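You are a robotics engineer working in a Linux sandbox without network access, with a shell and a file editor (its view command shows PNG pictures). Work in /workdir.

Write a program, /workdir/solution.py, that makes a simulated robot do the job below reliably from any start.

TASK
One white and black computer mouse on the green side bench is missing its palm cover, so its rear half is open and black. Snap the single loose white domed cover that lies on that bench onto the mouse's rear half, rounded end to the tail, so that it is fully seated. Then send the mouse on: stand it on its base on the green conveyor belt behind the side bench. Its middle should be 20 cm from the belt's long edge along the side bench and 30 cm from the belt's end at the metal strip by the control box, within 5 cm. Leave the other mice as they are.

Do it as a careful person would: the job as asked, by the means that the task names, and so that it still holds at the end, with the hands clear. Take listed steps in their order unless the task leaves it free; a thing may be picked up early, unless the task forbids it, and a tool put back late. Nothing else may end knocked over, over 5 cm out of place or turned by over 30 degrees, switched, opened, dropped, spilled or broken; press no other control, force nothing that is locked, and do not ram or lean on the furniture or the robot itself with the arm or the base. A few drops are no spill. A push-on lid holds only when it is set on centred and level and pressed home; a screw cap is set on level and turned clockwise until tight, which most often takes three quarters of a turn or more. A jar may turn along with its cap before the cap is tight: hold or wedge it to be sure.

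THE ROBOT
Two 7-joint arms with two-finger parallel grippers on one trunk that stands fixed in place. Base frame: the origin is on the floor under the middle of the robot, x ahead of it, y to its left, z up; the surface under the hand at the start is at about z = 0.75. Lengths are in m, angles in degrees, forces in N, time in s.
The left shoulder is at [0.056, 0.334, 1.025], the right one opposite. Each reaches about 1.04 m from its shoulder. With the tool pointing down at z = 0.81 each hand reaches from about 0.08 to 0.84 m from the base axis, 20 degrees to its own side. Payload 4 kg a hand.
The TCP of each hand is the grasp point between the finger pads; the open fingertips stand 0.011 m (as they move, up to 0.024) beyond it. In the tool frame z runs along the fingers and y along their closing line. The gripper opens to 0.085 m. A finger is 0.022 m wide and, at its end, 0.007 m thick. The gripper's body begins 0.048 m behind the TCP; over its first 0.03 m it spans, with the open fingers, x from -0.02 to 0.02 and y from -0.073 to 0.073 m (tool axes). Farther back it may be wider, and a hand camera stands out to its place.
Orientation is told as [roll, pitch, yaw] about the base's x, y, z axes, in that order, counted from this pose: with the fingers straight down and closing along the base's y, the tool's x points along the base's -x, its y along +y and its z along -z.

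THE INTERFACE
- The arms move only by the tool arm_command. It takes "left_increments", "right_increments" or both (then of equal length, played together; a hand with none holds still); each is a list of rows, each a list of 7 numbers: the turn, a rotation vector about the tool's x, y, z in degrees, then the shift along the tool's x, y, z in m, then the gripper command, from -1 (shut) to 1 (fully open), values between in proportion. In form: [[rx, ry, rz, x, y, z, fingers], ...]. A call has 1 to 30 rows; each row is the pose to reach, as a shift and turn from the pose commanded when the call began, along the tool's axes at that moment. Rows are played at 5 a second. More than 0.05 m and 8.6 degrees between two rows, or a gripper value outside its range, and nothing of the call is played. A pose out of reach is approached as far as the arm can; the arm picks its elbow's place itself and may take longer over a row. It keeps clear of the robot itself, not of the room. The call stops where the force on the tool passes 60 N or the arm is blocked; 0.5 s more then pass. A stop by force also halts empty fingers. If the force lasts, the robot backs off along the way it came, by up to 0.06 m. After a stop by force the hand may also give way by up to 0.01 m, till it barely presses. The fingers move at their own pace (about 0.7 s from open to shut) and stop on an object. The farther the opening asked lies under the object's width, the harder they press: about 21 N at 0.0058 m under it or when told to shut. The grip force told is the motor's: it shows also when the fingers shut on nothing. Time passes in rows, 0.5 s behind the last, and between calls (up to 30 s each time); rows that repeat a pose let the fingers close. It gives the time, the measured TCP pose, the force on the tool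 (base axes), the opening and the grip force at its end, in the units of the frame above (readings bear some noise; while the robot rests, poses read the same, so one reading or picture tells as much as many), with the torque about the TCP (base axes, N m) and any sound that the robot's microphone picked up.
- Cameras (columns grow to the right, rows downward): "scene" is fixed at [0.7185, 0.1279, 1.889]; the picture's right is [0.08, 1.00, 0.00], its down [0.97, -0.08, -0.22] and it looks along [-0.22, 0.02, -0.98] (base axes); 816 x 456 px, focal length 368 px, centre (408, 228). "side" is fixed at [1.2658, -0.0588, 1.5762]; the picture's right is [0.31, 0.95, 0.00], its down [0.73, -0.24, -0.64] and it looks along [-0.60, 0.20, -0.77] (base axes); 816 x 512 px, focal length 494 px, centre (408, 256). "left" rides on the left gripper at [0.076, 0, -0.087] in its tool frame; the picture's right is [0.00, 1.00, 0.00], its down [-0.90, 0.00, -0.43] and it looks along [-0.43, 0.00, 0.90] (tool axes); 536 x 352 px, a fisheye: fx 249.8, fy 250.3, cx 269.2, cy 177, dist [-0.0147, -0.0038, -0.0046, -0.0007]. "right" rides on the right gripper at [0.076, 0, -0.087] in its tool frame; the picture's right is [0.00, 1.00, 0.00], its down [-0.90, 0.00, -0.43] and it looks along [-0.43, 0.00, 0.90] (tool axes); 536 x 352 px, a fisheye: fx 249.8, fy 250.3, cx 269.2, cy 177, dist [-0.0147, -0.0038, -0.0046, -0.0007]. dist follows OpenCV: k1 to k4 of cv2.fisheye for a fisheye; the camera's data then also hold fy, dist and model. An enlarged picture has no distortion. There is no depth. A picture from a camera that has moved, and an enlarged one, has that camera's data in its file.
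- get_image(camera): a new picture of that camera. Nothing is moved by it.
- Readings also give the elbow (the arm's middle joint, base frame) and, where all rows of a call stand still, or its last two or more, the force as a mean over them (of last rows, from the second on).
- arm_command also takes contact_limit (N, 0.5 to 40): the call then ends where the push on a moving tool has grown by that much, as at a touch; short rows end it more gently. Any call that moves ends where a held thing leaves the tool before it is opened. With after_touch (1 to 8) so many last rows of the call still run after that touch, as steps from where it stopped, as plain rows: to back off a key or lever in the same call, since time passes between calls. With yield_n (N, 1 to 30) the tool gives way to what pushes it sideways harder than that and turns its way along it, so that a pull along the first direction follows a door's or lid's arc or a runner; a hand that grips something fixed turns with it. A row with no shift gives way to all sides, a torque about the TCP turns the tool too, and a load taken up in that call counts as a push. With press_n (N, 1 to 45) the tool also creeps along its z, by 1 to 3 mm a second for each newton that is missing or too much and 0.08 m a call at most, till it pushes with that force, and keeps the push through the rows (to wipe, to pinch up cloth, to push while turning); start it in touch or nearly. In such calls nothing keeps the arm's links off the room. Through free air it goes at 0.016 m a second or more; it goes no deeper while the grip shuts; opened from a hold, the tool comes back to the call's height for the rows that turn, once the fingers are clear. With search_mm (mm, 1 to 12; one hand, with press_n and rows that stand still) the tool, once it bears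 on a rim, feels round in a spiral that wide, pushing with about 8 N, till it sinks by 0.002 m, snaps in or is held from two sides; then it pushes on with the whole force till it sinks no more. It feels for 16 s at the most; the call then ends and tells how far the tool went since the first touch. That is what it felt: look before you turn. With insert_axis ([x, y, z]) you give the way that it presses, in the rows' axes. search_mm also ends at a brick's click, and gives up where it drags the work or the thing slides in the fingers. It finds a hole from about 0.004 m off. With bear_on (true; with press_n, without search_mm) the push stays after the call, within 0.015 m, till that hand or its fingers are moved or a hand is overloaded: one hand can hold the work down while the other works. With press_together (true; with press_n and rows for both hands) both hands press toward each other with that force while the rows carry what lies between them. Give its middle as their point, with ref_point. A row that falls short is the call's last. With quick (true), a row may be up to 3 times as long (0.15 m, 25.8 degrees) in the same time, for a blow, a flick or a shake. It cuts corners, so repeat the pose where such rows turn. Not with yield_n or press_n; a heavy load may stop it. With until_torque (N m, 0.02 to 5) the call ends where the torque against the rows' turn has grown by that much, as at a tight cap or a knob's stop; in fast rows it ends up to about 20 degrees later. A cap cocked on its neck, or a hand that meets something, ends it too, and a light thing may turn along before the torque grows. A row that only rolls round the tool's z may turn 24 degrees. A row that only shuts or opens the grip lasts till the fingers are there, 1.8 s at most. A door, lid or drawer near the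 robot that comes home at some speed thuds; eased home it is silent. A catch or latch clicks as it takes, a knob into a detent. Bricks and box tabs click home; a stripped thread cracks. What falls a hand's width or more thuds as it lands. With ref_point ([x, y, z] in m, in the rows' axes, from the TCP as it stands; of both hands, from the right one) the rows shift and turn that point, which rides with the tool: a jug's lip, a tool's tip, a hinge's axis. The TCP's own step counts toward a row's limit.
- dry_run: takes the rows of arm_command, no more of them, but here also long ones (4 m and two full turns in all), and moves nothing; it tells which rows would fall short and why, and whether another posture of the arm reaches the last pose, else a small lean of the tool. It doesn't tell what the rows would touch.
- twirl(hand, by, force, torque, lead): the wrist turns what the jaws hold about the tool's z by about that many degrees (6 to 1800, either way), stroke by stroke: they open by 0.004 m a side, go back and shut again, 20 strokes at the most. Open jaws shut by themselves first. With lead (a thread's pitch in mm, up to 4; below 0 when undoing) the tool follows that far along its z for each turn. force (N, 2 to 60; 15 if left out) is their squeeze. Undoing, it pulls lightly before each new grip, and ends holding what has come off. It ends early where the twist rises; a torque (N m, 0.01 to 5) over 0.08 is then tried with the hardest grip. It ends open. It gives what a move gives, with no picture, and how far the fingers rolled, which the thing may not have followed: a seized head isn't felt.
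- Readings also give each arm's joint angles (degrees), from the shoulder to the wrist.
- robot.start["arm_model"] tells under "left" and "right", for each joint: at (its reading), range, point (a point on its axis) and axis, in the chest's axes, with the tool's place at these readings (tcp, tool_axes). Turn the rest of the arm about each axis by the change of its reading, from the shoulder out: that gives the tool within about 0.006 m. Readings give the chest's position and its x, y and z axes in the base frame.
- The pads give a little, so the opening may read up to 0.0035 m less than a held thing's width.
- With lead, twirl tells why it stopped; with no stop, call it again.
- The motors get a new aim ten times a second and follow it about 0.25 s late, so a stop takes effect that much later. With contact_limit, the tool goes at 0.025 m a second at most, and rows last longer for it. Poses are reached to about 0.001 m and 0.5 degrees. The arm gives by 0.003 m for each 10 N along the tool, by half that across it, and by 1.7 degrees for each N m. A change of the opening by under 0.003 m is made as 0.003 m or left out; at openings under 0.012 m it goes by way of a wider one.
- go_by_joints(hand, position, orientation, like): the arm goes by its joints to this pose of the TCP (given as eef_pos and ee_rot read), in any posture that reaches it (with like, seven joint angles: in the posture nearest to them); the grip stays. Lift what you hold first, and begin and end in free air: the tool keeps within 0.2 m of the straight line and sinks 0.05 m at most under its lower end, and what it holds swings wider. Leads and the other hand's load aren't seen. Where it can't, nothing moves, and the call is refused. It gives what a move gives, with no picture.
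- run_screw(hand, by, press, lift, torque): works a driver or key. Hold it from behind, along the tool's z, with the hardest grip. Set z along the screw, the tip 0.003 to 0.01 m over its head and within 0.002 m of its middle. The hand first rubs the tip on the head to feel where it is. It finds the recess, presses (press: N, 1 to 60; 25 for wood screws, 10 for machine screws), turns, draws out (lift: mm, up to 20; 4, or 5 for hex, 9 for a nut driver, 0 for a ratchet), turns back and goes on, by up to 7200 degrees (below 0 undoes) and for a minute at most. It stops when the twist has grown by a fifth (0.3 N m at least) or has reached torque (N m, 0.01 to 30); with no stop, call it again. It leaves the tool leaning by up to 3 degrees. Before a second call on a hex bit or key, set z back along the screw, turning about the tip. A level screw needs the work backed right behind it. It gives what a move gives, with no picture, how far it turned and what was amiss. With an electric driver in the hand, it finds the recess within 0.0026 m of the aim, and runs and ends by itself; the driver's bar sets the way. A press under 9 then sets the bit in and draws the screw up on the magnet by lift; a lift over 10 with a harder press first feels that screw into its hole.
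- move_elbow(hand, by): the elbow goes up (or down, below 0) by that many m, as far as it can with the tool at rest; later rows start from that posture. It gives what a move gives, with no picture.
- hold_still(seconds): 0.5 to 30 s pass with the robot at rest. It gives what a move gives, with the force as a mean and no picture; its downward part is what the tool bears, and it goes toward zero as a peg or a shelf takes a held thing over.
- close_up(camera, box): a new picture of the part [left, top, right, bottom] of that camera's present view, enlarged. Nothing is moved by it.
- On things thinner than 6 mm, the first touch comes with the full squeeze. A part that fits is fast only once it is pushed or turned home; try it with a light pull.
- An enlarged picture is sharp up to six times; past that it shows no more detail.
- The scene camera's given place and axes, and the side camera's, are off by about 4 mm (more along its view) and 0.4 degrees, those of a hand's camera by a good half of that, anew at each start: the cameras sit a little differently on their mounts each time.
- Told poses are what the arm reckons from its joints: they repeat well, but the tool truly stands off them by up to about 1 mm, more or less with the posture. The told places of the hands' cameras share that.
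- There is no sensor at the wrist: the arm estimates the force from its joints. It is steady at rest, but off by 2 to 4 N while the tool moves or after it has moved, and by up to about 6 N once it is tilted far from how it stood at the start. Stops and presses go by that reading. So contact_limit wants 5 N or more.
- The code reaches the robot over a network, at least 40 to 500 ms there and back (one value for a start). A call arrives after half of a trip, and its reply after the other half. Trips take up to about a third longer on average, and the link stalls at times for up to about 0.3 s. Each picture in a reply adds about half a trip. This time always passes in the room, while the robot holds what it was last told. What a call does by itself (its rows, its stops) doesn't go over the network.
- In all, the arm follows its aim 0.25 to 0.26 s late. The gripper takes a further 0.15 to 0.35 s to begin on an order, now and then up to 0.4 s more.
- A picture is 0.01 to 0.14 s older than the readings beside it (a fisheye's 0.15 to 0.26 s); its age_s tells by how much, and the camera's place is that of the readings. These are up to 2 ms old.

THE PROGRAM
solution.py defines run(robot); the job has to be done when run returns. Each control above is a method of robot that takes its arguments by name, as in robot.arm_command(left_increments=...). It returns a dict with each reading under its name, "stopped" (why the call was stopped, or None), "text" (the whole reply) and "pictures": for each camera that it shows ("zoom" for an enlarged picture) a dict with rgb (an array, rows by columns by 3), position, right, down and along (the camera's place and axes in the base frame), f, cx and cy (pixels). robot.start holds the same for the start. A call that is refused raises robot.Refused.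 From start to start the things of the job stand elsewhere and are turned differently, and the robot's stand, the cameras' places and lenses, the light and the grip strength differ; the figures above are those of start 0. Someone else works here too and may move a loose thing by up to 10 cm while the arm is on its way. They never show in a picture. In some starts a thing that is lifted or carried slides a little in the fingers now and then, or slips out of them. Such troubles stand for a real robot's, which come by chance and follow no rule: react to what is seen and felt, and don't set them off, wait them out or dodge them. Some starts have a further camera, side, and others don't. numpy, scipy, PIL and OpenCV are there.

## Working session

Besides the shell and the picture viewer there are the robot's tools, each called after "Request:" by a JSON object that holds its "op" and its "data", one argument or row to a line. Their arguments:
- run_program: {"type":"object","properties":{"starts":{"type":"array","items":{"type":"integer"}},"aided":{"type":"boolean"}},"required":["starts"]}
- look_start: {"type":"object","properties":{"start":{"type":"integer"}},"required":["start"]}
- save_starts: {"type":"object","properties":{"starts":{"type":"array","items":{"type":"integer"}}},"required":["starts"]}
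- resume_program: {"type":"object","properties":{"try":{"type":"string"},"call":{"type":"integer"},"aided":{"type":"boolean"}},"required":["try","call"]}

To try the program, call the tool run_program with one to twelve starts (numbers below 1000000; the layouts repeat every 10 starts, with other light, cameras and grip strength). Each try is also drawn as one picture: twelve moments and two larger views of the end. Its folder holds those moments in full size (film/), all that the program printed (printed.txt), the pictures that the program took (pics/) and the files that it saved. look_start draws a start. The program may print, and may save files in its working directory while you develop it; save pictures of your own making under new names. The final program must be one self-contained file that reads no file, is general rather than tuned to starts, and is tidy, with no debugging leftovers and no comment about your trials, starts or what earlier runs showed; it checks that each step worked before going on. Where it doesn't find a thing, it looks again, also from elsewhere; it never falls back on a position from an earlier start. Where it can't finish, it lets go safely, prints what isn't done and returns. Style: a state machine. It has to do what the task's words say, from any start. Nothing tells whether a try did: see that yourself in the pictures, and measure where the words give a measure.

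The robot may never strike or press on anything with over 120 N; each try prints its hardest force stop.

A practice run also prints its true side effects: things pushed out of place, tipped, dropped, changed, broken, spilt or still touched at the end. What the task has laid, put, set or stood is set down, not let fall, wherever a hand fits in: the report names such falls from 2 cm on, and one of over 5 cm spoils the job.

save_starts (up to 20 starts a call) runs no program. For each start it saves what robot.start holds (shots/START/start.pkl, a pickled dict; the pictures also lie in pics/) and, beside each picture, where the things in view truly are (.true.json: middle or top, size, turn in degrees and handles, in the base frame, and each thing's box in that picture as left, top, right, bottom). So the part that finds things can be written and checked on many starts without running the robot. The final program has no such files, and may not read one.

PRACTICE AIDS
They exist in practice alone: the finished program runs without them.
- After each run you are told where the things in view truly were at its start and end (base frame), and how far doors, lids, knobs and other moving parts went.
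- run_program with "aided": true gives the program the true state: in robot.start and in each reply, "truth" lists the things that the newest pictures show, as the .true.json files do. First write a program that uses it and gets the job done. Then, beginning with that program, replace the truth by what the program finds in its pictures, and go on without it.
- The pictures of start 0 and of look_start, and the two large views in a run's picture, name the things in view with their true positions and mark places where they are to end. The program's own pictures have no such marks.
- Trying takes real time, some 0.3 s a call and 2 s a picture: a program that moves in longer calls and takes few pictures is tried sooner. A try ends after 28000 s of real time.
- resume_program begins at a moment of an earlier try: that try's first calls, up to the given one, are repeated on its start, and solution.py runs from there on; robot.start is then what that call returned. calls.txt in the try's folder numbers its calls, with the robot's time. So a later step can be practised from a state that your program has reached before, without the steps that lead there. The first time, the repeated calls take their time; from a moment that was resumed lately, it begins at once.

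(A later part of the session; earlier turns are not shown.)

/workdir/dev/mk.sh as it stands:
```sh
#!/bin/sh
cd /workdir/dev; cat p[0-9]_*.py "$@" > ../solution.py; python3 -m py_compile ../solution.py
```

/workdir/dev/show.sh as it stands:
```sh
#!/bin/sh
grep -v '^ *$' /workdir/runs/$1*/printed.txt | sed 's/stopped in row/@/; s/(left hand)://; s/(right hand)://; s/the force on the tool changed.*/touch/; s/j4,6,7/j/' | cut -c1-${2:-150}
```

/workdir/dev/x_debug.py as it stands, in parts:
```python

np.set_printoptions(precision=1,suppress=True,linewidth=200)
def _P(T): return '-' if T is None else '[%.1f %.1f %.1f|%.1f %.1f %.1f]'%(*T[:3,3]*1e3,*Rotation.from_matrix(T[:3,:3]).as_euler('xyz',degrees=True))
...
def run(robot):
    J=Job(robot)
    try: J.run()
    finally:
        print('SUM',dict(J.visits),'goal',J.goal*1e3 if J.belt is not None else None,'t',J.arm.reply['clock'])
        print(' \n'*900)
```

View /workdir/runs/011_start3/film.png

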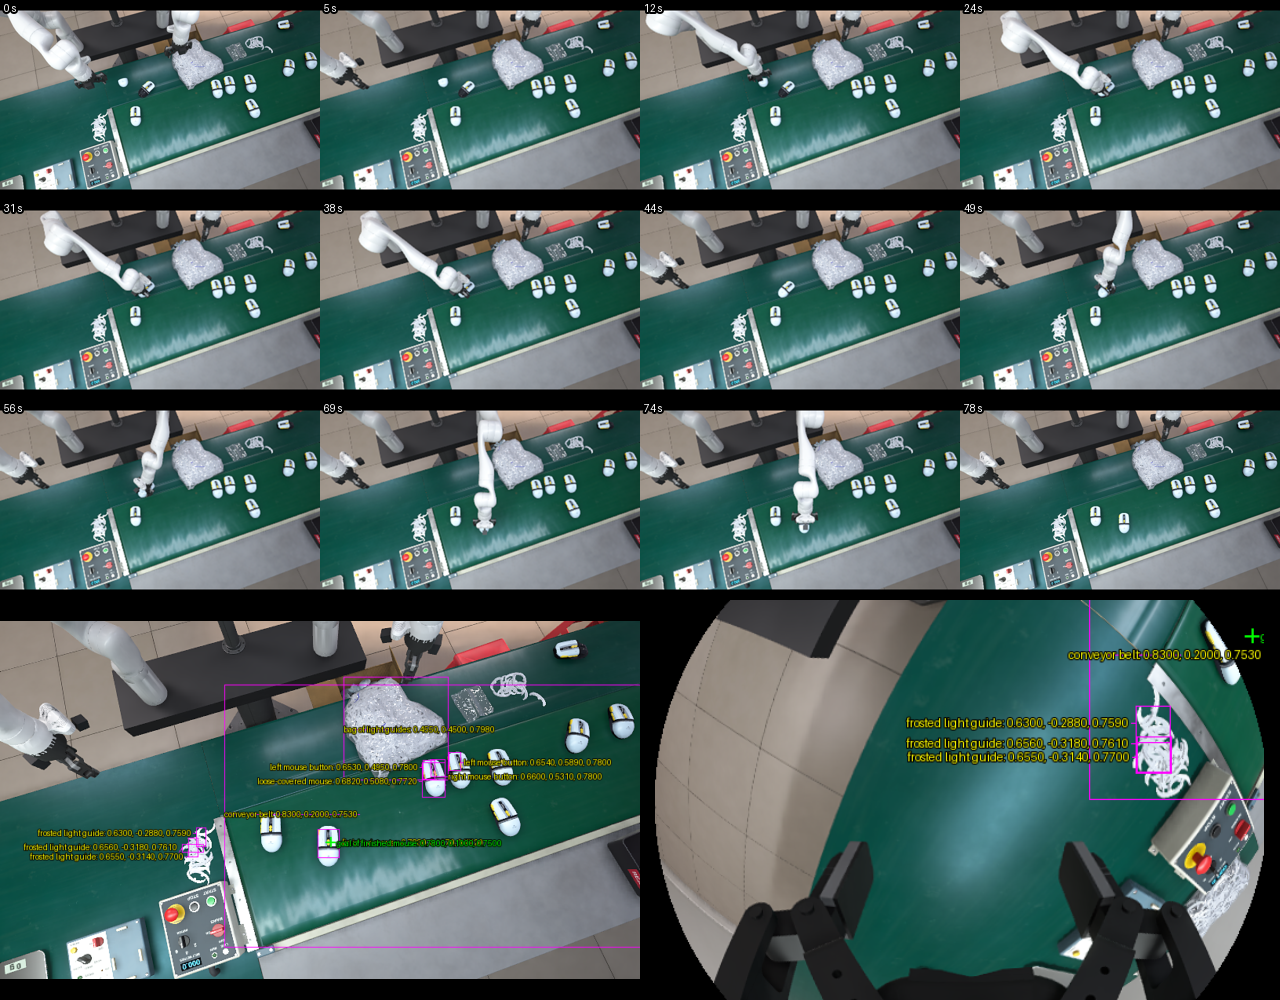

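```bash
cd /workdir/dev; python3 - <<'E'
s=open('x_debug.py').read()
s=s.replace("np.set_printoptions(precision=1","import builtins\n_log=[]\ndef print(*a): _log.append(' '.join(map(str,a)))\nnp.set_printoptions(precision=1")
s=s.replace("""        print(' \\n'*900)""","""        open('log.txt','w').write('\\n'.join(_log)+'\\n'); builtins.print(_log[-2][:150]); builtins.print(' '.join(l[3:].replace('_cover','C').replace('_mouse','M') for l in _log if l.startswith('ST ')))""")
open('x_debug.py','w').write(s)
E
sed -i 's#printed.txt#log.txt#' show.sh; ./mk.sh x_debug.py
```

```text
(no output)
```

Request:
{"op": "run_program", "data": {
  "starts": [0,4,5,6,7,8,9]
}}

```text
start 0: the program ran to its end; ended at 85 s after 59 calls; force stops 0; side effects: none; picture: runs/012_start0/film.png
truly, at the start (base frame, m): finished mouse middle [0.476, 0.127, 0.769], turned 75.0 degrees; conveyor belt top [0.83, 0.25, 0.753], turned -90.0 degrees; frosted light guide middle [0.615, -0.215, 0.757], turned -81.0 degrees; frosted light guide middle [0.63, -0.238, 0.759], turned 0.0 degrees; frosted light guide middle [0.645, -0.239, 0.758], turned -134.0 degrees; frosted light guide middle [0.643, -0.225, 0.752], turned -157.0 degrees; frosted light guide middle [0.655, -0.264, 0.77], turned -180.0 degrees; frosted light guide middle [0.648, -0.251, 0.76], turned -110.0 degrees; frosted light guide middle [0.656, -0.268, 0.761], turned -111.0 degrees; frosted light guide middle [0.67, -0.252, 0.767], turned 52.0 degrees; white palm cover middle [0.44, -0.03, 0.762], turned -90.0 degrees; frosted light guide middle [0.662, -0.274, 0.754], turned -131.0 degrees; frosted light guide middle [0.67, -0.275, 0.762], turned -8.0 degrees; frosted light guide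 middle [0.7, -0.242, 0.766], turned -148.0 degrees; frosted light guide middle [0.687, -0.265, 0.763], turned 95.0 degrees; frosted light guide middle [0.7, -0.247, 0.767], turned 64.0 degrees
truly, at the end (base frame, m): finished mouse middle [0.789, 0.147, 0.772], turned 76.0 degrees; conveyor belt top [0.83, 0.25, 0.753], turned -90.0 degrees; bag of light guides middle [0.455, 0.5, 0.798], turned -90.0 degrees; left mouse button middle [0.653, 0.545, 0.78], turned to -0.0 degrees (shut 0.0, open 1.0); scroll wheel middle [0.649, 0.564, 0.777], turned to -0.0 degrees (shut 0.0, open 360.0); right mouse button middle [0.66, 0.581, 0.78], turned to -0.0 degrees (shut 0.0, open 1.0); loose-covered mouse middle [0.682, 0.558, 0.772], turned -101.0 degrees; left mouse button middle [0.654, 0.639, 0.78], turned to -0.0 degrees (shut 0.0, open 1.0); yellow thumb button middle [0.664, 0.623, 0.775], slid to -0.0 (shut 0.0, open 0.001); frosted light guide middle [0.655, -0.264, 0.77], turned -180.0 degrees; scroll wheel middle [0.65, 0.659, 0.777], turned to -0.0 degrees (shut 0.0, open 360.0); frosted light guide middle [0.656, -0.268, 0.761], turned -111.0 degrees; frosted light guide middle [0.63, -0.238, 0.759], turned 0.0 degrees; frosted light guide middle [0.67, -0.275, 0.762], turned -8.0 degrees; frosted light guide middle [0.648, -0.251, 0.76], turned -110.0 degrees; white palm cover middle [0.72, 0.551, 0.777], turned -101.0 degrees
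truly, parts that move: left mouse button turns from 0 (shut) to 1 (open) degrees: -0 at the start, -0 to -0 on the way, -0 at the end; scroll wheel turns from 0 (shut) to 360 (open) degrees: -0 at the start, -0 to -0 on the way, -0 at the end; yellow thumb button slides from 0 (shut) to 1 (open) mm: -0 at the start, -0 to -0 on the way, -0 at the end; yellow speed button slides from 0 (shut) to 1 (open) mm: -0 at the start, -0 to -0 on the way, -0 at the end; right mouse button turns from 0 (shut) to 1 (open) degrees: -0 at the start, -0 to -0 on the way, -0 at the end; left mouse button turns from 0 (shut) to 1 (open) degrees: -0 at the start, -0 to -0 on the way, -0 at the end; scroll wheel turns from 0 (shut) to 360 (open) degrees: -0 at the start, -0 to -0 on the way, -0 at the end; right mouse button turns from 0 (shut) to 1 (open) degrees: -0 at the start, -0 to -0 on the way, -0 at the end
Done: the cover is seated and the mouse stands on the belt.
survey pickC alignC setC inspect pressC inspect pickM placeM checkM

start 4: the program ran to its end; ended at 112 s after 60 calls; force stops 0; side effects: none; picture: runs/012_start4/film.png
truly, at the start (base frame, m): finished mouse middle [0.506, 0.143, 0.769], turned -125.0 degrees; conveyor belt top [0.83, 0.25, 0.753], turned -90.0 degrees; right mouse button middle [0.495, 0.173, 0.777], turned to -0.0 degrees (shut 0.0, open 1.0); yellow speed button middle [0.499, 0.148, 0.784], slid to -0.0 (shut 0.0, open 0.001); scroll wheel middle [0.478, 0.162, 0.774], turned to -0.0 degrees (shut 0.0, open 360.0); frosted light guide middle [0.515, 0.137, 0.778], turned -125.0 degrees; left mouse button middle [0.474, 0.143, 0.777], turned to -0.0 degrees (shut 0.0, open 1.0); yellow thumb button middle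 [0.479, 0.124, 0.772], slid to -0.0 (shut 0.0, open 0.001); white palm cover middle [0.44, -0.03, 0.762], turned -90.0 degrees; frosted light guide middle [0.615, -0.215, 0.757], turned -81.0 degrees; bag of light guides middle [0.455, 0.5, 0.798], turned -90.0 degrees; left mouse button middle [0.658, -0.024, 0.78], turned to -0.0 degrees (shut 0.0, open 1.0); frosted light guide middle [0.63, -0.238, 0.759], turned 0.0 degrees; scroll wheel middle [0.655, -0.004, 0.777], turned to -0.0 degrees (shut 0.0, open 360.0); frosted light guide middle [0.643, -0.225, 0.752], turned -157.0 degrees; frosted light guide middle [0.645, -0.239, 0.758], turned -134.0 degrees
truly, at the end (base frame, m): finished mouse middle [0.781, 0.149, 0.772], turned -105.0 degrees; conveyor belt top [0.83, 0.25, 0.753], turned -90.0 degrees; bag of light guides middle [0.455, 0.5, 0.798], turned -90.0 degrees; left mouse button middle [0.653, 0.545, 0.78], turned to -0.0 degrees (shut 0.0, open 1.0); scroll wheel middle [0.649, 0.564, 0.777], turned to -0.0 degrees (shut 0.0, open 360.0); yellow thumb button middle [0.664, 0.53, 0.775], slid to -0.0 (shut 0.0, open 0.001); yellow speed button middle [0.673, 0.56, 0.787], slid to -0.0 (shut 0.0, open 0.001); right mouse button middle [0.66, 0.581, 0.78], turned to -0.0 degrees (shut 0.0, open 1.0); loose-covered mouse middle [0.682, 0.558, 0.772], turned -101.0 degrees; left mouse button middle [0.654, 0.639, 0.78], turned to -0.0 degrees (shut 0.0, open 1.0); yellow thumb button middle [0.664, 0.623, 0.775], slid to -0.0 (shut 0.0, open 0.001); scroll wheel middle [0.65, 0.659, 0.777], turned to -0.0 degrees (shut 0.0, open 360.0); frosted light guide middle [0.655, -0.264, 0.77], turned -180.0 degrees; frosted light guide middle [0.63,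 -0.238, 0.759], turned 0.0 degrees; yellow speed button middle [0.674, 0.653, 0.787], slid to -0.0 (shut 0.0, open 0.001); frosted light guide middle [0.656, -0.268, 0.761], turned -111.0 degrees
truly, parts that move: right mouse button turns from 0 (shut) to 1 (open) degrees: -0 at the start, -0 to -0 on the way, -0 at the end; yellow speed button slides from 0 (shut) to 1 (open) mm: -0 at the start, -0 to -0 on the way, -0 at the end; scroll wheel turns from 0 (shut) to 360 (open) degrees: -0 at the start, -0 to -0 on the way, -0 at the end; left mouse button turns from 0 (shut) to 1 (open) degrees: -0 at the start, -0 to -0 on the way, -0 at the end; yellow thumb button slides from 0 (shut) to 1 (open) mm: -0 at the start, -0 to -0 on the way, -0 at the end; left mouse button turns from 0 (shut) to 1 (open) degrees: -0 at the start, -0 to -0 on the way, -0 at the end; scroll wheel turns from 0 (shut) to 360 (open) degrees: -0 at the start, -0 to -0 on the way, -0 at the end; left mouse button turns from 0 (shut) to 1 (open) degrees: -0 at the start, -0 to -0 on the way, -0 at the end
Done: the cover is seated and the mouse stands on the belt.
survey pickC alignC setC inspect pressC inspect pickM placeM checkM

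start 5: the program ran to its end; ended at 128 s after 74 calls; force stops 0; side effects: none; picture: runs/012_start5/film.png
truly, at the start (base frame, m): finished mouse middle [0.565, 0.064, 0.769], turned 59.0 degrees; conveyor belt top [0.88, 0.2, 0.753], turned -90.0 degrees; white palm cover middle [0.49, -0.08, 0.762], turned -90.0 degrees; frosted light guide middle [0.555, 0.07, 0.778], turned 59.0 degrees; yellow speed button middle [0.573, 0.059, 0.784], slid to -0.0 (shut 0.0, open 0.001); left mouse button middle [0.597, 0.066, 0.777], turned to -0.0 degrees (shut 0.0, open 1.0); right mouse button middle [0.578, 0.035, 0.777], turned to -0.0 degrees (shut 0.0, open 1.0); scroll wheel middle [0.594, 0.046, 0.774], turned to -0.0 degrees (shut 0.0, open 360.0); frosted light guide middle [0.665, -0.266, 0.757], turned -81.0 degrees; bag of light guides middle [0.505, 0.45, 0.798], turned -90.0 degrees; left mouse button middle [0.708, -0.074, 0.78], turned to -0.0 degrees (shut 0.0, open 1.0); scroll wheel middle [0.705, -0.054, 0.777], turned to -0.0 degrees (shut 0.0, open 360.0); frosted light guide middle [0.68, -0.288, 0.759], turned 0.0 degrees; yellow speed button middle [0.729, -0.061, 0.787], slid to -0.0 (shut 0.0, open 0.001); frosted light guide middle [0.693, -0.275, 0.752], turned -157.0 degrees; right mouse button middle [0.718, -0.039, 0.78], turned to -0.0 degrees (shut 0.0, open 1.0)
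truly, at the end (base frame, m): finished mouse middle [0.834, 0.097, 0.772], turned 72.0 degrees; conveyor belt top [0.88, 0.2, 0.753], turned -90.0 degrees; bag of light guides middle [0.505, 0.45, 0.798], turned -90.0 degrees; left mouse button middle [0.703, 0.495, 0.78], turned to -0.0 degrees (shut 0.0, open 1.0); scroll wheel middle [0.699, 0.514, 0.777], turned to -0.0 degrees (shut 0.0, open 360.0); yellow thumb button middle [0.714, 0.48, 0.775], slid to -0.0 (shut 0.0, open 0.001); right mouse button middle [0.71, 0.531, 0.78], turned to -0.0 degrees (shut 0.0, open 1.0); yellow speed button middle [0.723, 0.51, 0.787], slid to -0.0 (shut 0.0, open 0.001); left mouse button middle [0.704, 0.589, 0.78], turned to -0.0 degrees (shut 0.0, open 1.0); frosted light guide middle [0.68, -0.288, 0.759], turned 0.0 degrees; yellow thumb button middle [0.714, 0.573, 0.775], slid to -0.0 (shut 0.0, open 0.001); scroll wheel middle [0.7, 0.609, 0.777], turned to -0.0 degrees (shut 0.0, open 360.0); frosted light guide middle [0.705, -0.314, 0.77], turned -180.0 degrees; loose-covered mouse middle [0.732, 0.508, 0.772], turned -101.0 degrees; frosted light guide middle [0.665, -0.266, 0.757], turned -81.0 degrees; frosted light guide middle [0.706, -0.318, 0.761], turned -111.0 degrees
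truly, parts that move: yellow speed button slides from 0 (shut) to 1 (open) mm: -0 at the start, -0 to -0 on the way, -0 at the end; left mouse button turns from 0 (shut) to 1 (open) degrees: -0 at the start, -0 to -0 on the way, -0 at the end; right mouse button turns from 0 (shut) to 1 (open) degrees: -0 at the start, -0 to -0 on the way, -0 at the end; scroll wheel turns from 0 (shut) to 360 (open) degrees: -0 at the start, -0 to -0 on the way, -0 at the end; left mouse button turns from 0 (shut) to 1 (open) degrees: -0 at the start, -0 to -0 on the way, -0 at the end; scroll wheel turns from 0 (shut) to 360 (open) degrees: -0 at the start, -0 to -0 on the way, -0 at the end; right mouse button turns from 0 (shut) to 1 (open) degrees: -0 at the start, -0 to -0 on the way, -0 at the end; left mouse button turns from 0 (shut) to 1 (open) degrees: -0 at the start, -0 to -0 on the way, -0 at the end
Done: the cover is seated and the mouse stands on the belt.
survey pickC survey pickC alignC setC inspect pressC inspect pickM placeM checkM

start 6: the program ran to its end; ended at 69 s after 49 calls; force stops 0; side effects: none; picture: runs/012_start6/film.png
truly, at the start (base frame, m): finished mouse middle [0.566, 0.001, 0.769], turned 63.0 degrees; conveyor belt top [0.88, 0.15, 0.753], turned -90.0 degrees; white palm cover middle [0.49, -0.13, 0.762], turned -90.0 degrees; bag of light guides middle [0.505, 0.401, 0.798], turned -90.0 degrees; right mouse button middle [0.581, -0.027, 0.777], turned to -0.0 degrees (shut 0.0, open 1.0); yellow speed button middle [0.574, -0.003, 0.784], slid to -0.0 (shut 0.0, open 0.001); frosted light guide middle [0.556, 0.006, 0.778], turned 63.0 degrees; scroll wheel middle [0.596, -0.015, 0.774], turned to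 -0.0 degrees (shut 0.0, open 360.0); left mouse button middle [0.708, -0.124, 0.78], turned to -0.0 degrees (shut 0.0, open 1.0); left mouse button middle [0.597, 0.005, 0.777], turned to -0.0 degrees (shut 0.0, open 1.0); scroll wheel middle [0.705, -0.104, 0.777], turned to -0.0 degrees (shut 0.0, open 360.0); yellow speed button middle [0.729, -0.111, 0.787], slid to -0.0 (shut 0.0, open 0.001); right mouse button middle [0.718, -0.089, 0.78], turned to -0.0 degrees (shut 0.0, open 1.0); frosted light guide middle [0.665, -0.315, 0.757], turned -81.0 degrees; finished mouse middle [0.738, -0.113, 0.772], turned -105.0 degrees; frosted light guide middle [0.68, -0.338, 0.759], turned 0.0 degrees
truly, at the end (base frame, m): finished mouse middle [0.841, 0.051, 0.772], turned 70.0 degrees; conveyor belt top [0.88, 0.15, 0.753], turned -90.0 degrees; bag of light guides middle [0.505, 0.401, 0.798], turned -90.0 degrees; scroll wheel middle [0.698, 0.465, 0.777], turned to -0.0 degrees (shut 0.0, open 360.0); left mouse button middle [0.703, 0.445, 0.78], turned to -0.0 degrees (shut 0.0, open 1.0); limp polythene of a slit bag middle [0.512, 0.71, 0.754], its own corners [[0.448, 0.766, 0.751], [0.461, 0.643, 0.759], [0.578, 0.664, 0.753], [0.564, 0.767, 0.75]], 93% lying open; right mouse button middle [0.71, 0.481, 0.78], turned to -0.0 degrees (shut 0.0, open 1.0); left mouse button middle [0.703, 0.539, 0.78], turned to -0.0 degrees (shut 0.0, open 1.0); yellow speed button middle [0.723, 0.46, 0.787], slid to -0.0 (shut 0.0, open 0.001); frosted light guide middle [0.68, -0.338, 0.759], turned 0.0 degrees; scroll wheel middle [0.7, 0.559, 0.777], turned to -0.0 degrees (shut 0.0, open 360.0); frosted light guide middle [0.665, -0.315, 0.757], turned -81.0 degrees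; yellow thumb button middle [0.714, 0.523, 0.775], slid to -0.0 (shut 0.0, open 0.001); frosted light guide middle [0.705, -0.364, 0.77], turned -179.0 degrees; frosted light guide middle [0.698, -0.351, 0.76], turned -110.0 degrees; frosted light guide middle [0.706, -0.368, 0.761], turned -111.0 degrees
truly, parts that move: right mouse button turns from 0 (shut) to 1 (open) degrees: -0 at the start, -0 to -0 on the way, -0 at the end; yellow speed button slides from 0 (shut) to 1 (open) mm: -0 at the start, -0 to -0 on the way, -0 at the end; scroll wheel turns from 0 (shut) to 360 (open) degrees: -0 at the start, -0 to -0 on the way, 0 at the end; left mouse button turns from 0 (shut) to 1 (open) degrees: -0 at the start, -0 to -0 on the way, -0 at the end; left mouse button turns from 0 (shut) to 1 (open) degrees: -0 at the start, -0 to -0 on the way, -0 at the end; scroll wheel turns from 0 (shut) to 360 (open) degrees: -0 at the start, -0 to -0 on the way, -0 at the end; right mouse button turns from 0 (shut) to 1 (open) degrees: -0 at the start, -0 to -0 on the way, -0 at the end; scroll wheel turns from 0 (shut) to 360 (open) degrees: -0 at the start, -0 to -0 on the way, -0 at the end
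Done: the cover is seated and the mouse stands on the belt.
survey pickC alignC setC inspect pickM placeM checkM

start 7: the program ran to its end; ended at 115 s after 60 calls; force stops 0; side effects: none; picture: runs/012_start7/film.png
truly, at the start (base frame, m): finished mouse middle [0.472, 0.05, 0.769], turned -141.0 degrees; conveyor belt top [0.83, 0.2, 0.753], turned -90.0 degrees; right mouse button middle [0.47, 0.082, 0.777], turned to -0.0 degrees (shut 0.0, open 1.0); yellow speed button middle [0.466, 0.057, 0.784], slid to -0.0 (shut 0.0, open 0.001); scroll wheel middle [0.451, 0.076, 0.774], turned to -0.0 degrees (shut 0.0, open 360.0); left mouse button middle [0.441, 0.059, 0.777], turned to -0.0 degrees (shut 0.0, open 1.0); frosted light guide middle [0.479, 0.041, 0.778], turned -141.0 degrees; white palm cover middle [0.44, -0.08, 0.762], turned -90.0 degrees; bag of light guides middle [0.455, 0.451, 0.798], turned -90.0 degrees; left mouse button middle [0.658, -0.074, 0.78], turned to -0.0 degrees (shut 0.0, open 1.0); scroll wheel middle [0.655, -0.054, 0.777], turned to -0.0 degrees (shut 0.0, open 360.0); yellow speed button middle [0.679, -0.061, 0.787], slid to -0.0 (shut 0.0, open 0.001); right mouse button middle [0.668, -0.039, 0.78], turned to -0.0 degrees (shut 0.0, open 1.0); frosted light guide middle [0.615, -0.265, 0.757], turned -81.0 degrees; finished mouse middle [0.688, -0.063, 0.772], turned -105.0 degrees; yellow thumb button middle [0.664, 0.48, 0.775], slid to -0.0 (shut 0.0, open 0.001)
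truly, at the end (base frame, m): finished mouse middle [0.787, 0.102, 0.772], turned -107.0 degrees; conveyor belt top [0.83, 0.2, 0.753], turned -90.0 degrees; bag of light guides middle [0.455, 0.451, 0.798], turned -90.0 degrees; left mouse button middle [0.653, 0.495, 0.78], turned to -0.0 degrees (shut 0.0, open 1.0); scroll wheel middle [0.648, 0.515, 0.777], turned to -0.0 degrees (shut 0.0, open 360.0); yellow thumb button middle [0.664, 0.48, 0.775], slid to -0.0 (shut 0.0, open 0.001); right mouse button middle [0.66, 0.531, 0.78], turned to -0.0 degrees (shut 0.0, open 1.0); yellow speed button middle [0.673, 0.51, 0.787], slid to -0.0 (shut 0.0, open 0.001); left mouse button middle [0.653, 0.589, 0.78], turned to -0.0 degrees (shut 0.0, open 1.0); frosted light guide middle [0.693, 0.506, 0.781], turned -101.0 degrees; yellow thumb button middle [0.664, 0.573, 0.775], slid to -0.0 (shut 0.0, open 0.001); loose-covered mouse middle [0.682, 0.508, 0.772], turned -101.0 degrees; scroll wheel middle [0.65, 0.609, 0.777], turned to -0.0 degrees (shut 0.0, open 360.0); frosted light guide middle [0.63, -0.288, 0.759], turned 0.0 degrees; frosted light guide middle [0.655, -0.314, 0.77], turned -179.0 degrees; frosted light guide middle [0.656, -0.318, 0.761], turned -111.0 degrees
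truly, parts that move: right mouse button turns from 0 (shut) to 1 (open) degrees: -0 at the start, -0 to -0 on the way, -0 at the end; yellow speed button slides from 0 (shut) to 1 (open) mm: -0 at the start, -0 to -0 on the way, -0 at the end; scroll wheel turns from 0 (shut) to 360 (open) degrees: -0 at the start, -0 to -0 on the way, -0 at the end; left mouse button turns from 0 (shut) to 1 (open) degrees: -0 at the start, -0 to -0 on the way, -0 at the end; left mouse button turns from 0 (shut) to 1 (open) degrees: -0 at the start, -0 to -0 on the way, -0 at the end; scroll wheel turns from 0 (shut) to 360 (open) degrees: -0 at the start, -0 to -0 on the way, -0 at the end; right mouse button turns from 0 (shut) to 1 (open) degrees: -0 at the start, -0 to -0 on the way, -0 at the end; yellow thumb button slides from 0 (shut) to 1 (open) mm: -0 at the start, -0 to -0 on the way, -0 at the end
Done: the cover is seated and the mouse stands on the belt.
survey pickC alignC setC inspect pressC inspect pickM placeM checkM

start 8: the program ran to its end; ended at 86 s after 51 calls; force stops 0; side effects: none; picture: runs/012_start8/film.png
truly, at the start (base frame, m): finished mouse middle [0.484, 0.094, 0.769], turned 156.0 degrees; conveyor belt top [0.83, 0.2, 0.753], turned -90.0 degrees; bag of light guides middle [0.455, 0.45, 0.798], turned -90.0 degrees; scroll wheel middle [0.498, 0.126, 0.774], turned to -0.0 degrees (shut 0.0, open 360.0); left mouse button middle [0.478, 0.126, 0.777], turned to -0.0 degrees (shut 0.0, open 1.0); right mouse button middle [0.511, 0.111, 0.777], turned to -0.0 degrees (shut 0.0, open 1.0); yellow speed button middle [0.488, 0.103, 0.784], slid to -0.0 (shut 0.0, open 0.001); yellow thumb button middle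 [0.461, 0.118, 0.772], slid to -0.0 (shut 0.0, open 0.001); frosted light guide middle [0.48, 0.085, 0.778], turned 156.0 degrees; yellow thumb button middle [0.664, 0.48, 0.775], slid to -0.0 (shut 0.0, open 0.001); left mouse button middle [0.653, 0.495, 0.78], turned to -0.0 degrees (shut 0.0, open 1.0); white palm cover middle [0.44, -0.08, 0.762], turned -90.0 degrees; yellow speed button middle [0.673, 0.51, 0.787], slid to -0.0 (shut 0.0, open 0.001); scroll wheel middle [0.649, 0.514, 0.777], turned to -0.0 degrees (shut 0.0, open 360.0); frosted light guide middle [0.693, 0.506, 0.781], turned -101.0 degrees; loose-covered mouse middle [0.682, 0.508, 0.772], turned -101.0 degrees
truly, at the end (base frame, m): finished mouse middle [0.788, 0.1, 0.772], turned -108.0 degrees; conveyor belt top [0.83, 0.2, 0.753], turned -90.0 degrees; bag of light guides middle [0.455, 0.45, 0.798], turned -90.0 degrees; left mouse button middle [0.653, 0.495, 0.78], turned to -0.0 degrees (shut 0.0, open 1.0); scroll wheel middle [0.649, 0.514, 0.777], turned to -0.0 degrees (shut 0.0, open 360.0); yellow thumb button middle [0.664, 0.48, 0.775], slid to -0.0 (shut 0.0, open 0.001); right mouse button middle [0.66, 0.531, 0.78], turned to -0.0 degrees (shut 0.0, open 1.0); yellow speed button middle [0.673, 0.51, 0.787], slid to -0.0 (shut 0.0, open 0.001); left mouse button middle [0.654, 0.589, 0.78], turned to -0.0 degrees (shut 0.0, open 1.0); frosted light guide middle [0.693, 0.506, 0.781], turned -101.0 degrees; yellow thumb button middle [0.664, 0.573, 0.775], slid to -0.0 (shut 0.0, open 0.001); loose-covered mouse middle [0.682, 0.508, 0.772], turned -101.0 degrees; scroll wheel middle [0.65, 0.609, 0.777], turned to -0.0 degrees (shut 0.0, open 360.0); frosted light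 guide middle [0.63, -0.288, 0.759], turned 0.0 degrees; frosted light guide middle [0.655, -0.314, 0.77], turned -180.0 degrees; frosted light guide middle [0.656, -0.318, 0.761], turned -111.0 degrees
truly, parts that move: scroll wheel turns from 0 (shut) to 360 (open) degrees: -0 at the start, -0 to -0 on the way, -0 at the end; left mouse button turns from 0 (shut) to 1 (open) degrees: -0 at the start, -0 to -0 on the way, -0 at the end; right mouse button turns from 0 (shut) to 1 (open) degrees: -0 at the start, -0 to -0 on the way, -0 at the end; yellow speed button slides from 0 (shut) to 1 (open) mm: -0 at the start, -0 to -0 on the way, -0 at the end; yellow thumb button slides from 0 (shut) to 1 (open) mm: -0 at the start, -0 to -0 on the way, -0 at the end; left mouse button turns from 0 (shut) to 1 (open) degrees: -0 at the start, -0 to -0 on the way, -0 at the end; scroll wheel turns from 0 (shut) to 360 (open) degrees: -0 at the start, -0 to -0 on the way, -0 at the end; left mouse button turns from 0 (shut) to 1 (open) degrees: -0 at the start, -0 to -0 on the way, -0 at the end
Done: the cover is seated and the mouse stands on the belt.
survey pickC alignC setC inspect pickM placeM checkM

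start 9: the program ran to its end; ended at 91 s after 59 calls; force stops 0; side effects: none; picture: runs/012_start9/film.png
truly, at the start (base frame, m): finished mouse middle [0.457, 0.1, 0.769], turned 12.0 degrees; conveyor belt top [0.83, 0.2, 0.753], turned -90.0 degrees; frosted light guide middle [0.455, 0.111, 0.778], turned 12.0 degrees; yellow speed button middle [0.459, 0.091, 0.784], slid to -0.0 (shut 0.0, open 0.001); white palm cover middle [0.44, -0.08, 0.762], turned -90.0 degrees; yellow thumb button middle [0.49, 0.094, 0.772], slid to -0.0 (shut 0.0, open 0.001); frosted light guide middle [0.615, -0.265, 0.757], turned -81.0 degrees; left mouse button middle [0.48, 0.078, 0.777], turned to -0.0 degrees (shut 0.0, open 1.0); left mouse button middle [0.658, -0.074, 0.78], turned to -0.0 degrees (shut 0.0, open 1.0); right mouse button middle [0.444, 0.071, 0.777], turned to -0.0 degrees (shut 0.0, open 1.0); frosted light guide middle [0.63, -0.288, 0.759], turned 0.0 degrees; scroll wheel middle [0.464, 0.067, 0.774], turned to -0.0 degrees (shut 0.0, open 360.0); scroll wheel middle [0.655, -0.054, 0.777], turned to -0.0 degrees (shut 0.0, open 360.0); frosted light guide middle [0.643, -0.275, 0.752], turned -157.0 degrees; frosted light guide middle [0.645, -0.289, 0.758], turned -134.0 degrees; frosted light guide middle [0.655, -0.314, 0.77], turned -180.0 degrees
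truly, at the end (base frame, m): finished mouse middle [0.785, 0.106, 0.772], turned 73.0 degrees; conveyor belt top [0.83, 0.2, 0.753], turned -90.0 degrees; bag of light guides middle [0.455, 0.45, 0.798], turned -90.0 degrees; left mouse button middle [0.653, 0.495, 0.78], turned to -0.0 degrees (shut 0.0, open 1.0); scroll wheel middle [0.649, 0.514, 0.777], turned to -0.0 degrees (shut 0.0, open 360.0); right mouse button middle [0.66, 0.531, 0.78], turned to -0.0 degrees (shut 0.0, open 1.0); yellow speed button middle [0.673, 0.51, 0.787], slid to -0.0 (shut 0.0, open 0.001); left mouse button middle [0.654, 0.589, 0.78], turned to -0.0 degrees (shut 0.0, open 1.0); frosted light guide middle [0.693, 0.506, 0.781], turned -101.0 degrees; yellow thumb button middle [0.664, 0.573, 0.775], slid to -0.0 (shut 0.0, open 0.001); loose-covered mouse middle [0.682, 0.508, 0.772], turned -101.0 degrees; scroll wheel middle [0.65, 0.609, 0.777], turned to -0.0 degrees (shut 0.0, open 360.0); frosted light guide middle [0.63, -0.288, 0.759], turned 0.0 degrees; frosted light guide middle [0.655, -0.314, 0.77], turned -180.0 degrees; frosted light guide middle [0.656, -0.318, 0.761], turned -111.0 degrees; yellow speed button middle [0.674, 0.603, 0.787], slid to -0.0 (shut 0.0, open 0.001)
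truly, parts that move: yellow speed button slides from 0 (shut) to 1 (open) mm: -0 at the start, -0 to -0 on the way, -0 at the end; yellow thumb button slides from 0 (shut) to 1 (open) mm: -0 at the start, -0 to -0 on the way, -0 at the end; left mouse button turns from 0 (shut) to 1 (open) degrees: -0 at the start, -0 to -0 on the way, -0 at the end; left mouse button turns from 0 (shut) to 1 (open) degrees: -0 at the start, -0 to -0 on the way, -0 at the end; right mouse button turns from 0 (shut) to 1 (open) degrees: -0 at the start, -0 to -0 on the way, -0 at the end; scroll wheel turns from 0 (shut) to 360 (open) degrees: -0 at the start, -0 to -0 on the way, -0 at the end; scroll wheel turns from 0 (shut) to 360 (open) degrees: -0 at the start, -0 to -0 on the way, -0 at the end; scroll wheel turns from 0 (shut) to 360 (open) degrees: -0 at the start, -0 to -0 on the way, -0 at the end
Done: the cover is seated and the mouse stands on the belt.
survey pickC alignC setC inspect pressC inspect pickM placeM checkM
```

```bash
cd /workdir; cp solution.py dev/v1.py; dev/show.sh 012_start5 | sed -n '1,26p'; for s in 0 4 5 6 7 8 9; do echo "== $s"; dev/show.sh 012_start$s | grep -E 'both| pi ' | cut -c1-135; dev/show.sh 012_start$s | awk '/ ms /{printf "%s%s ", substr($2,1,1),$3} END{print ""}'; done
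```

```text
ST survey
  mv l t3 10 [408.0 455.7 1025.2|0.0 0.1 58.9] F [ 1.1  0.3 -0.1] g85.1/0 j 98 71 133 roll -110   
  mv r t6 10 [408.6 -455.2 1024.6|0.2 -0.1 -59.0] F [0.5 1.3 0.9] g85.1/0 j 99 70 135 roll 110   
  pick_out [565.4 62.3 751.5|0.1 -0.0 149.4] [454.4 -80.9 732.4|-0.0 -8.6 -0.0]
ST pick_cover
  mv l t12 16 [476.9 -81.6 878.5|0.3 -0.0 -0.2] F [ 0.   0.6 -1.1] g85.1/0 j 68 72 114 roll -105   
  ms cover 0.95 [454.3 -82.5 737.3|-0.0 -8.8 0.1] d [ 0.5 -1.5  5. ]
  mv l t15 5 [477.1 -82.2 813.8|-0.3 -0.1 0.5] F [0.8 0.9 0.3] g85.1/0 j 72 63 112 roll -105   
  ms cover 0.91 [455.0 -82.3 736.7|-0.0 -8.9 0.1] d [ 0.5  0.2 -0.6]
  mv l t17 2 [477.3 -82.3 808.4|0.1 -0.3 -0.0] F [-0.6 -0.1  0.3] g85.1/0 j 72 63 112 roll -105   
  ms cover 0.91 [454.7 -82.1 737.0|0.0 -8.8 0.1] d [-0.2  0.2  0.3]
  mv l t19 2 [477.2 -82.1 813.0|0.1 -0.3 -0.1] F [-0.6 -0.2 -1.4] g85.1/0 j 72 63 112 roll -105   
  ms cover 0.90 [454.9 -82.1 736.7|-0.0 -8.9 0.1] d [ 0.1  0.  -0.3]
  mv l t21 2 [477.0 -82.2 807.6|0.1 -0.3 0.5] F [-0.3  0.8  0.6] g85.1/0 j 72 63 111 roll -105   
ST survey
  mv l t23 6 [476.7 -81.1 880.7|0.0 -0.4 0.5] F [-0.1  1.  -0.2] g85.1/0 j 68 71 114 roll -105   
  mv l t27 15 [410.8 455.1 1023.9|-0.1 0.1 58.9] F [0.1 1.3 0. ] g85.1/0 j 98 71 133 roll -110   
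  pick_out - [454.5 -80.9 732.5|-0.0 -8.6 0.0]
  pick_out [569.2 62.7 752.5|0.0 0.1 148.8] [458.5 -80.9 732.5|-0.0 -8.7 -0.2]
ST pick_cover
  mv l t33 15 [474.7 -81.1 878.8|0.1 0.4 -0.2] F [ 0.3  0.5 -0.8] g85.1/0 j 68 72 114 roll -105   
  ms cover 0.88 [454.4 -81.9 737.3|-0.0 -8.8 0.2] d [ 0.5 -0.8  5. ]
  mv l t35 5 [477.1 -81.9 814.4|-0.1 -0.1 0.4] F [-0.4  0.   0.3] g85.1/0 j 72 64 111 roll -105   
  ms cover 0.91 [454.9 -82.4 736.9|-0.0 -8.9 0.1] d [ 0.5 -0.5 -0.4]
  mv l t37 2 [477.3 -82.2 807.5|-0.0 -0.6 0.1] F [-0.9  1.1  0.6] g85.1/0 j 73 62 111 roll -105   
  ms cover 0.88 [454.8 -82.1 736.8|-0.0 -8.9 0.1] d [-0.2  0.2 -0.1]
== 0
  both True [-0.4 -0.2  1.4] [-0.1 -1.1 -0.1]
  mv l t35 8 [447.3 134.3 783.3|-0.3 13.6 164.7] F [-2.5  1.7 11.3] g64.8/19 j 122 11 -26 roll 42 pi  
  both True [-0.7  0.3  2.1] [ 0.  -0.4  0.1]
  mv l t49 8 [438.1 136.5 810.1|0.1 14.6 165.0] F [-7.3  5.5 29.1] g0.0/11 j 124 13 -26 roll 42 pi  ['heard: snap']
  both True [-0.2  0.2  0.5] [-0.  -0.5 -0.2]
  both True [-0.3  0.   0.4] [-0.  -0.2 -0.2]
c0.95 c0.96 n0.78 c0.76 n0.88 c0.75 n0.93 c0.80 n0.85 c0.79 n0.87 c0.95 n0.90 c0.88 n0.87 n0.88 n0.86 c0.87 
== 4
  both True [0.4 0.6 1.6] [-0.6 -0.5  0.1]
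  mv r t43 8 [529.9 128.7 783.2|-0.5 9.3 -35.1] F [-5.4 -6.2 14.3] g65.1/24 j 47 71 97 roll 70 pi  
  both True [-0.4  0.2  1.4] [ 0.3 -0.3 -1.2]
  mv r t60 8 [536.7 122.4 811.5|-0.4 14.0 -33.9] F [-8.1 -9.8 29.1] g0.0/16 j 42 78 102 roll 72 pi  ['heard: snap']
  both True [-0.2  0.1  0.4] [ 0.3 -0.4 -0.9]
  both True [-0.2  0.   0.3] [-0.  -0.2 -1. ]
c0.97 c0.88 n0.89 c0.71 n0.88 c0.75 n0.91 c0.73 n0.79 c0.88 n0.92 c0.90 n0.86 c0.89 n0.83 n0.85 n0.90 c0.96 
== 5
  both True [-0.8  0.1  1.9] [-0.9 -1.9 -0.3]
  mv l t67 8 [543.8 77.6 783.3|-0.8 10.9 148.0] F [-3.2  2.6 13.3] g65.2/23 j 97 28 2 roll 26 pi  
  both True [-0.5 -0.   0.9] [ 0.4 -0.4 -0.4]
  mv l t84 8 [534.8 85.0 810.9|-0.6 14.4 149.0] F [-8.9  5.6 29.9] g0.0/13 j 103 24 1 roll 27 pi  ['heard: snap']
  both True [-0.2  0.  -0.3] [ 0.1 -0.4 -0.4]
  both True [-0.3  0.1  1.1] [ 0.2 -0.3 -0.4]
c0.95 c0.91 c0.91 c0.90 c0.88 c0.91 c0.88 n0.89 c0.78 n0.85 c0.74 n0.88 c0.76 n0.86 c0.81 n0.87 c0.86 n0.86 c0.92 n0.91 n0.91 n0.87 c0.90 
== 6
  both True [-0.2  0.5  1.8] [-0.2 -0.1  0.1]
  mv l t34 8 [542.4 13.9 785.5|-1.1 13.7 152.4] F [-5.3  7.  21.7] g64.8/38 j 93 30 -28 roll 36 pi  ['heard: snap']
  both True [-0.3  0.1  0.4] [ 0.3 -0.3  0.2]
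  both True [-0.1 -0.   0.5] [ 0.2 -0.3  0.1]
c0.95 c0.92 n0.83 c0.76 n0.94 c0.75 n0.90 c0.76 n0.89 c0.76 n0.94 c0.98 n0.89 n0.90 n0.89 c0.97 
== 7
  both True [0.  0.5 1.4] [-0.1 -0.7 -0.1]
  mv r t44 8 [489.9 27.7 781.6|-0.8 9.6 -50.7] F [-3.5 -2.7 15.5] g65.2/24 j 79 52 88 roll 59 pi  
  both True [-0.4  0.3  1.4] [ 0.2 -0.3 -0.7]
  mv r t63 8 [495.8 19.7 809.7|-0.1 14.0 -50.3] F [-6.  -7.8 29. ] g0.0/14 j 78 54 92 roll 61 pi  ['heard: snap']
  both True [-0.1  0.1  0.2] [ 0.2 -0.3 -0.5]
  both True [-0.3 -0.1 -0. ] [ 0.  -0.1 -0.6]
c0.94 c0.90 n0.87 c0.83 n0.88 c0.83 n0.86 c0.79 n0.84 c0.94 n0.92 c0.96 n0.89 c0.92 n0.86 n0.82 n0.84 c0.93 
== 8
  both True [-0.3  0.4  1.7] [ 0.1 -1.  -0. ]
  mv l t40 8 [472.3 65.7 780.8|-0.1 10.2 -113.5] F [-6.5  5.7 18.3] g65.6/31 j 95 44 -102 roll 129 pi  ['heard: snap']
  both True [-0.2  0.1  0.1] [ 0.3 -0.3 -0.1]
  both True [-0.5 -0.  -0.3] [-0.  -0.2 -0.1]
c0.95 c0.84 n0.85 c0.76 n0.89 c0.82 n0.85 c0.76 n0.86 c0.88 n0.89 c0.86 n0.83 n0.85 n0.80 c0.94 
== 9
  both True [-0.6 -0.   1.9] [-0.2 -1.3 -0.1]
  mv l t36 8 [451.5 129.0 781.6|0.0 10.3 101.2] F [-0.4 -0.2 13.9] g65.2/22 j 113 24 48 roll -21 pi  
  both True [-0.6 -0.1  1.8] [ 0.2 -0.5 -0.2]
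  mv l t51 8 [448.9 137.3 810.3|-0.6 14.2 100.9] F [-6.1  2.7 28.5] g0.0/13 j 115 24 53 roll -22 pi  ['heard: snap']
  both True [-0.6  0.5  0.6] [ 0.1 -0.5 -0.2]
  both True [-0.3  0.2  0.9] [-0.1 -0.4 -0.3]
c0.98 c0.92 n0.91 c0.78 n0.84 c0.76 n0.89 c0.79 n0.85 c0.85 n0.89 c0.95 n0.83 c0.91 n0.89 n0.91 n0.85 c0.94 
```

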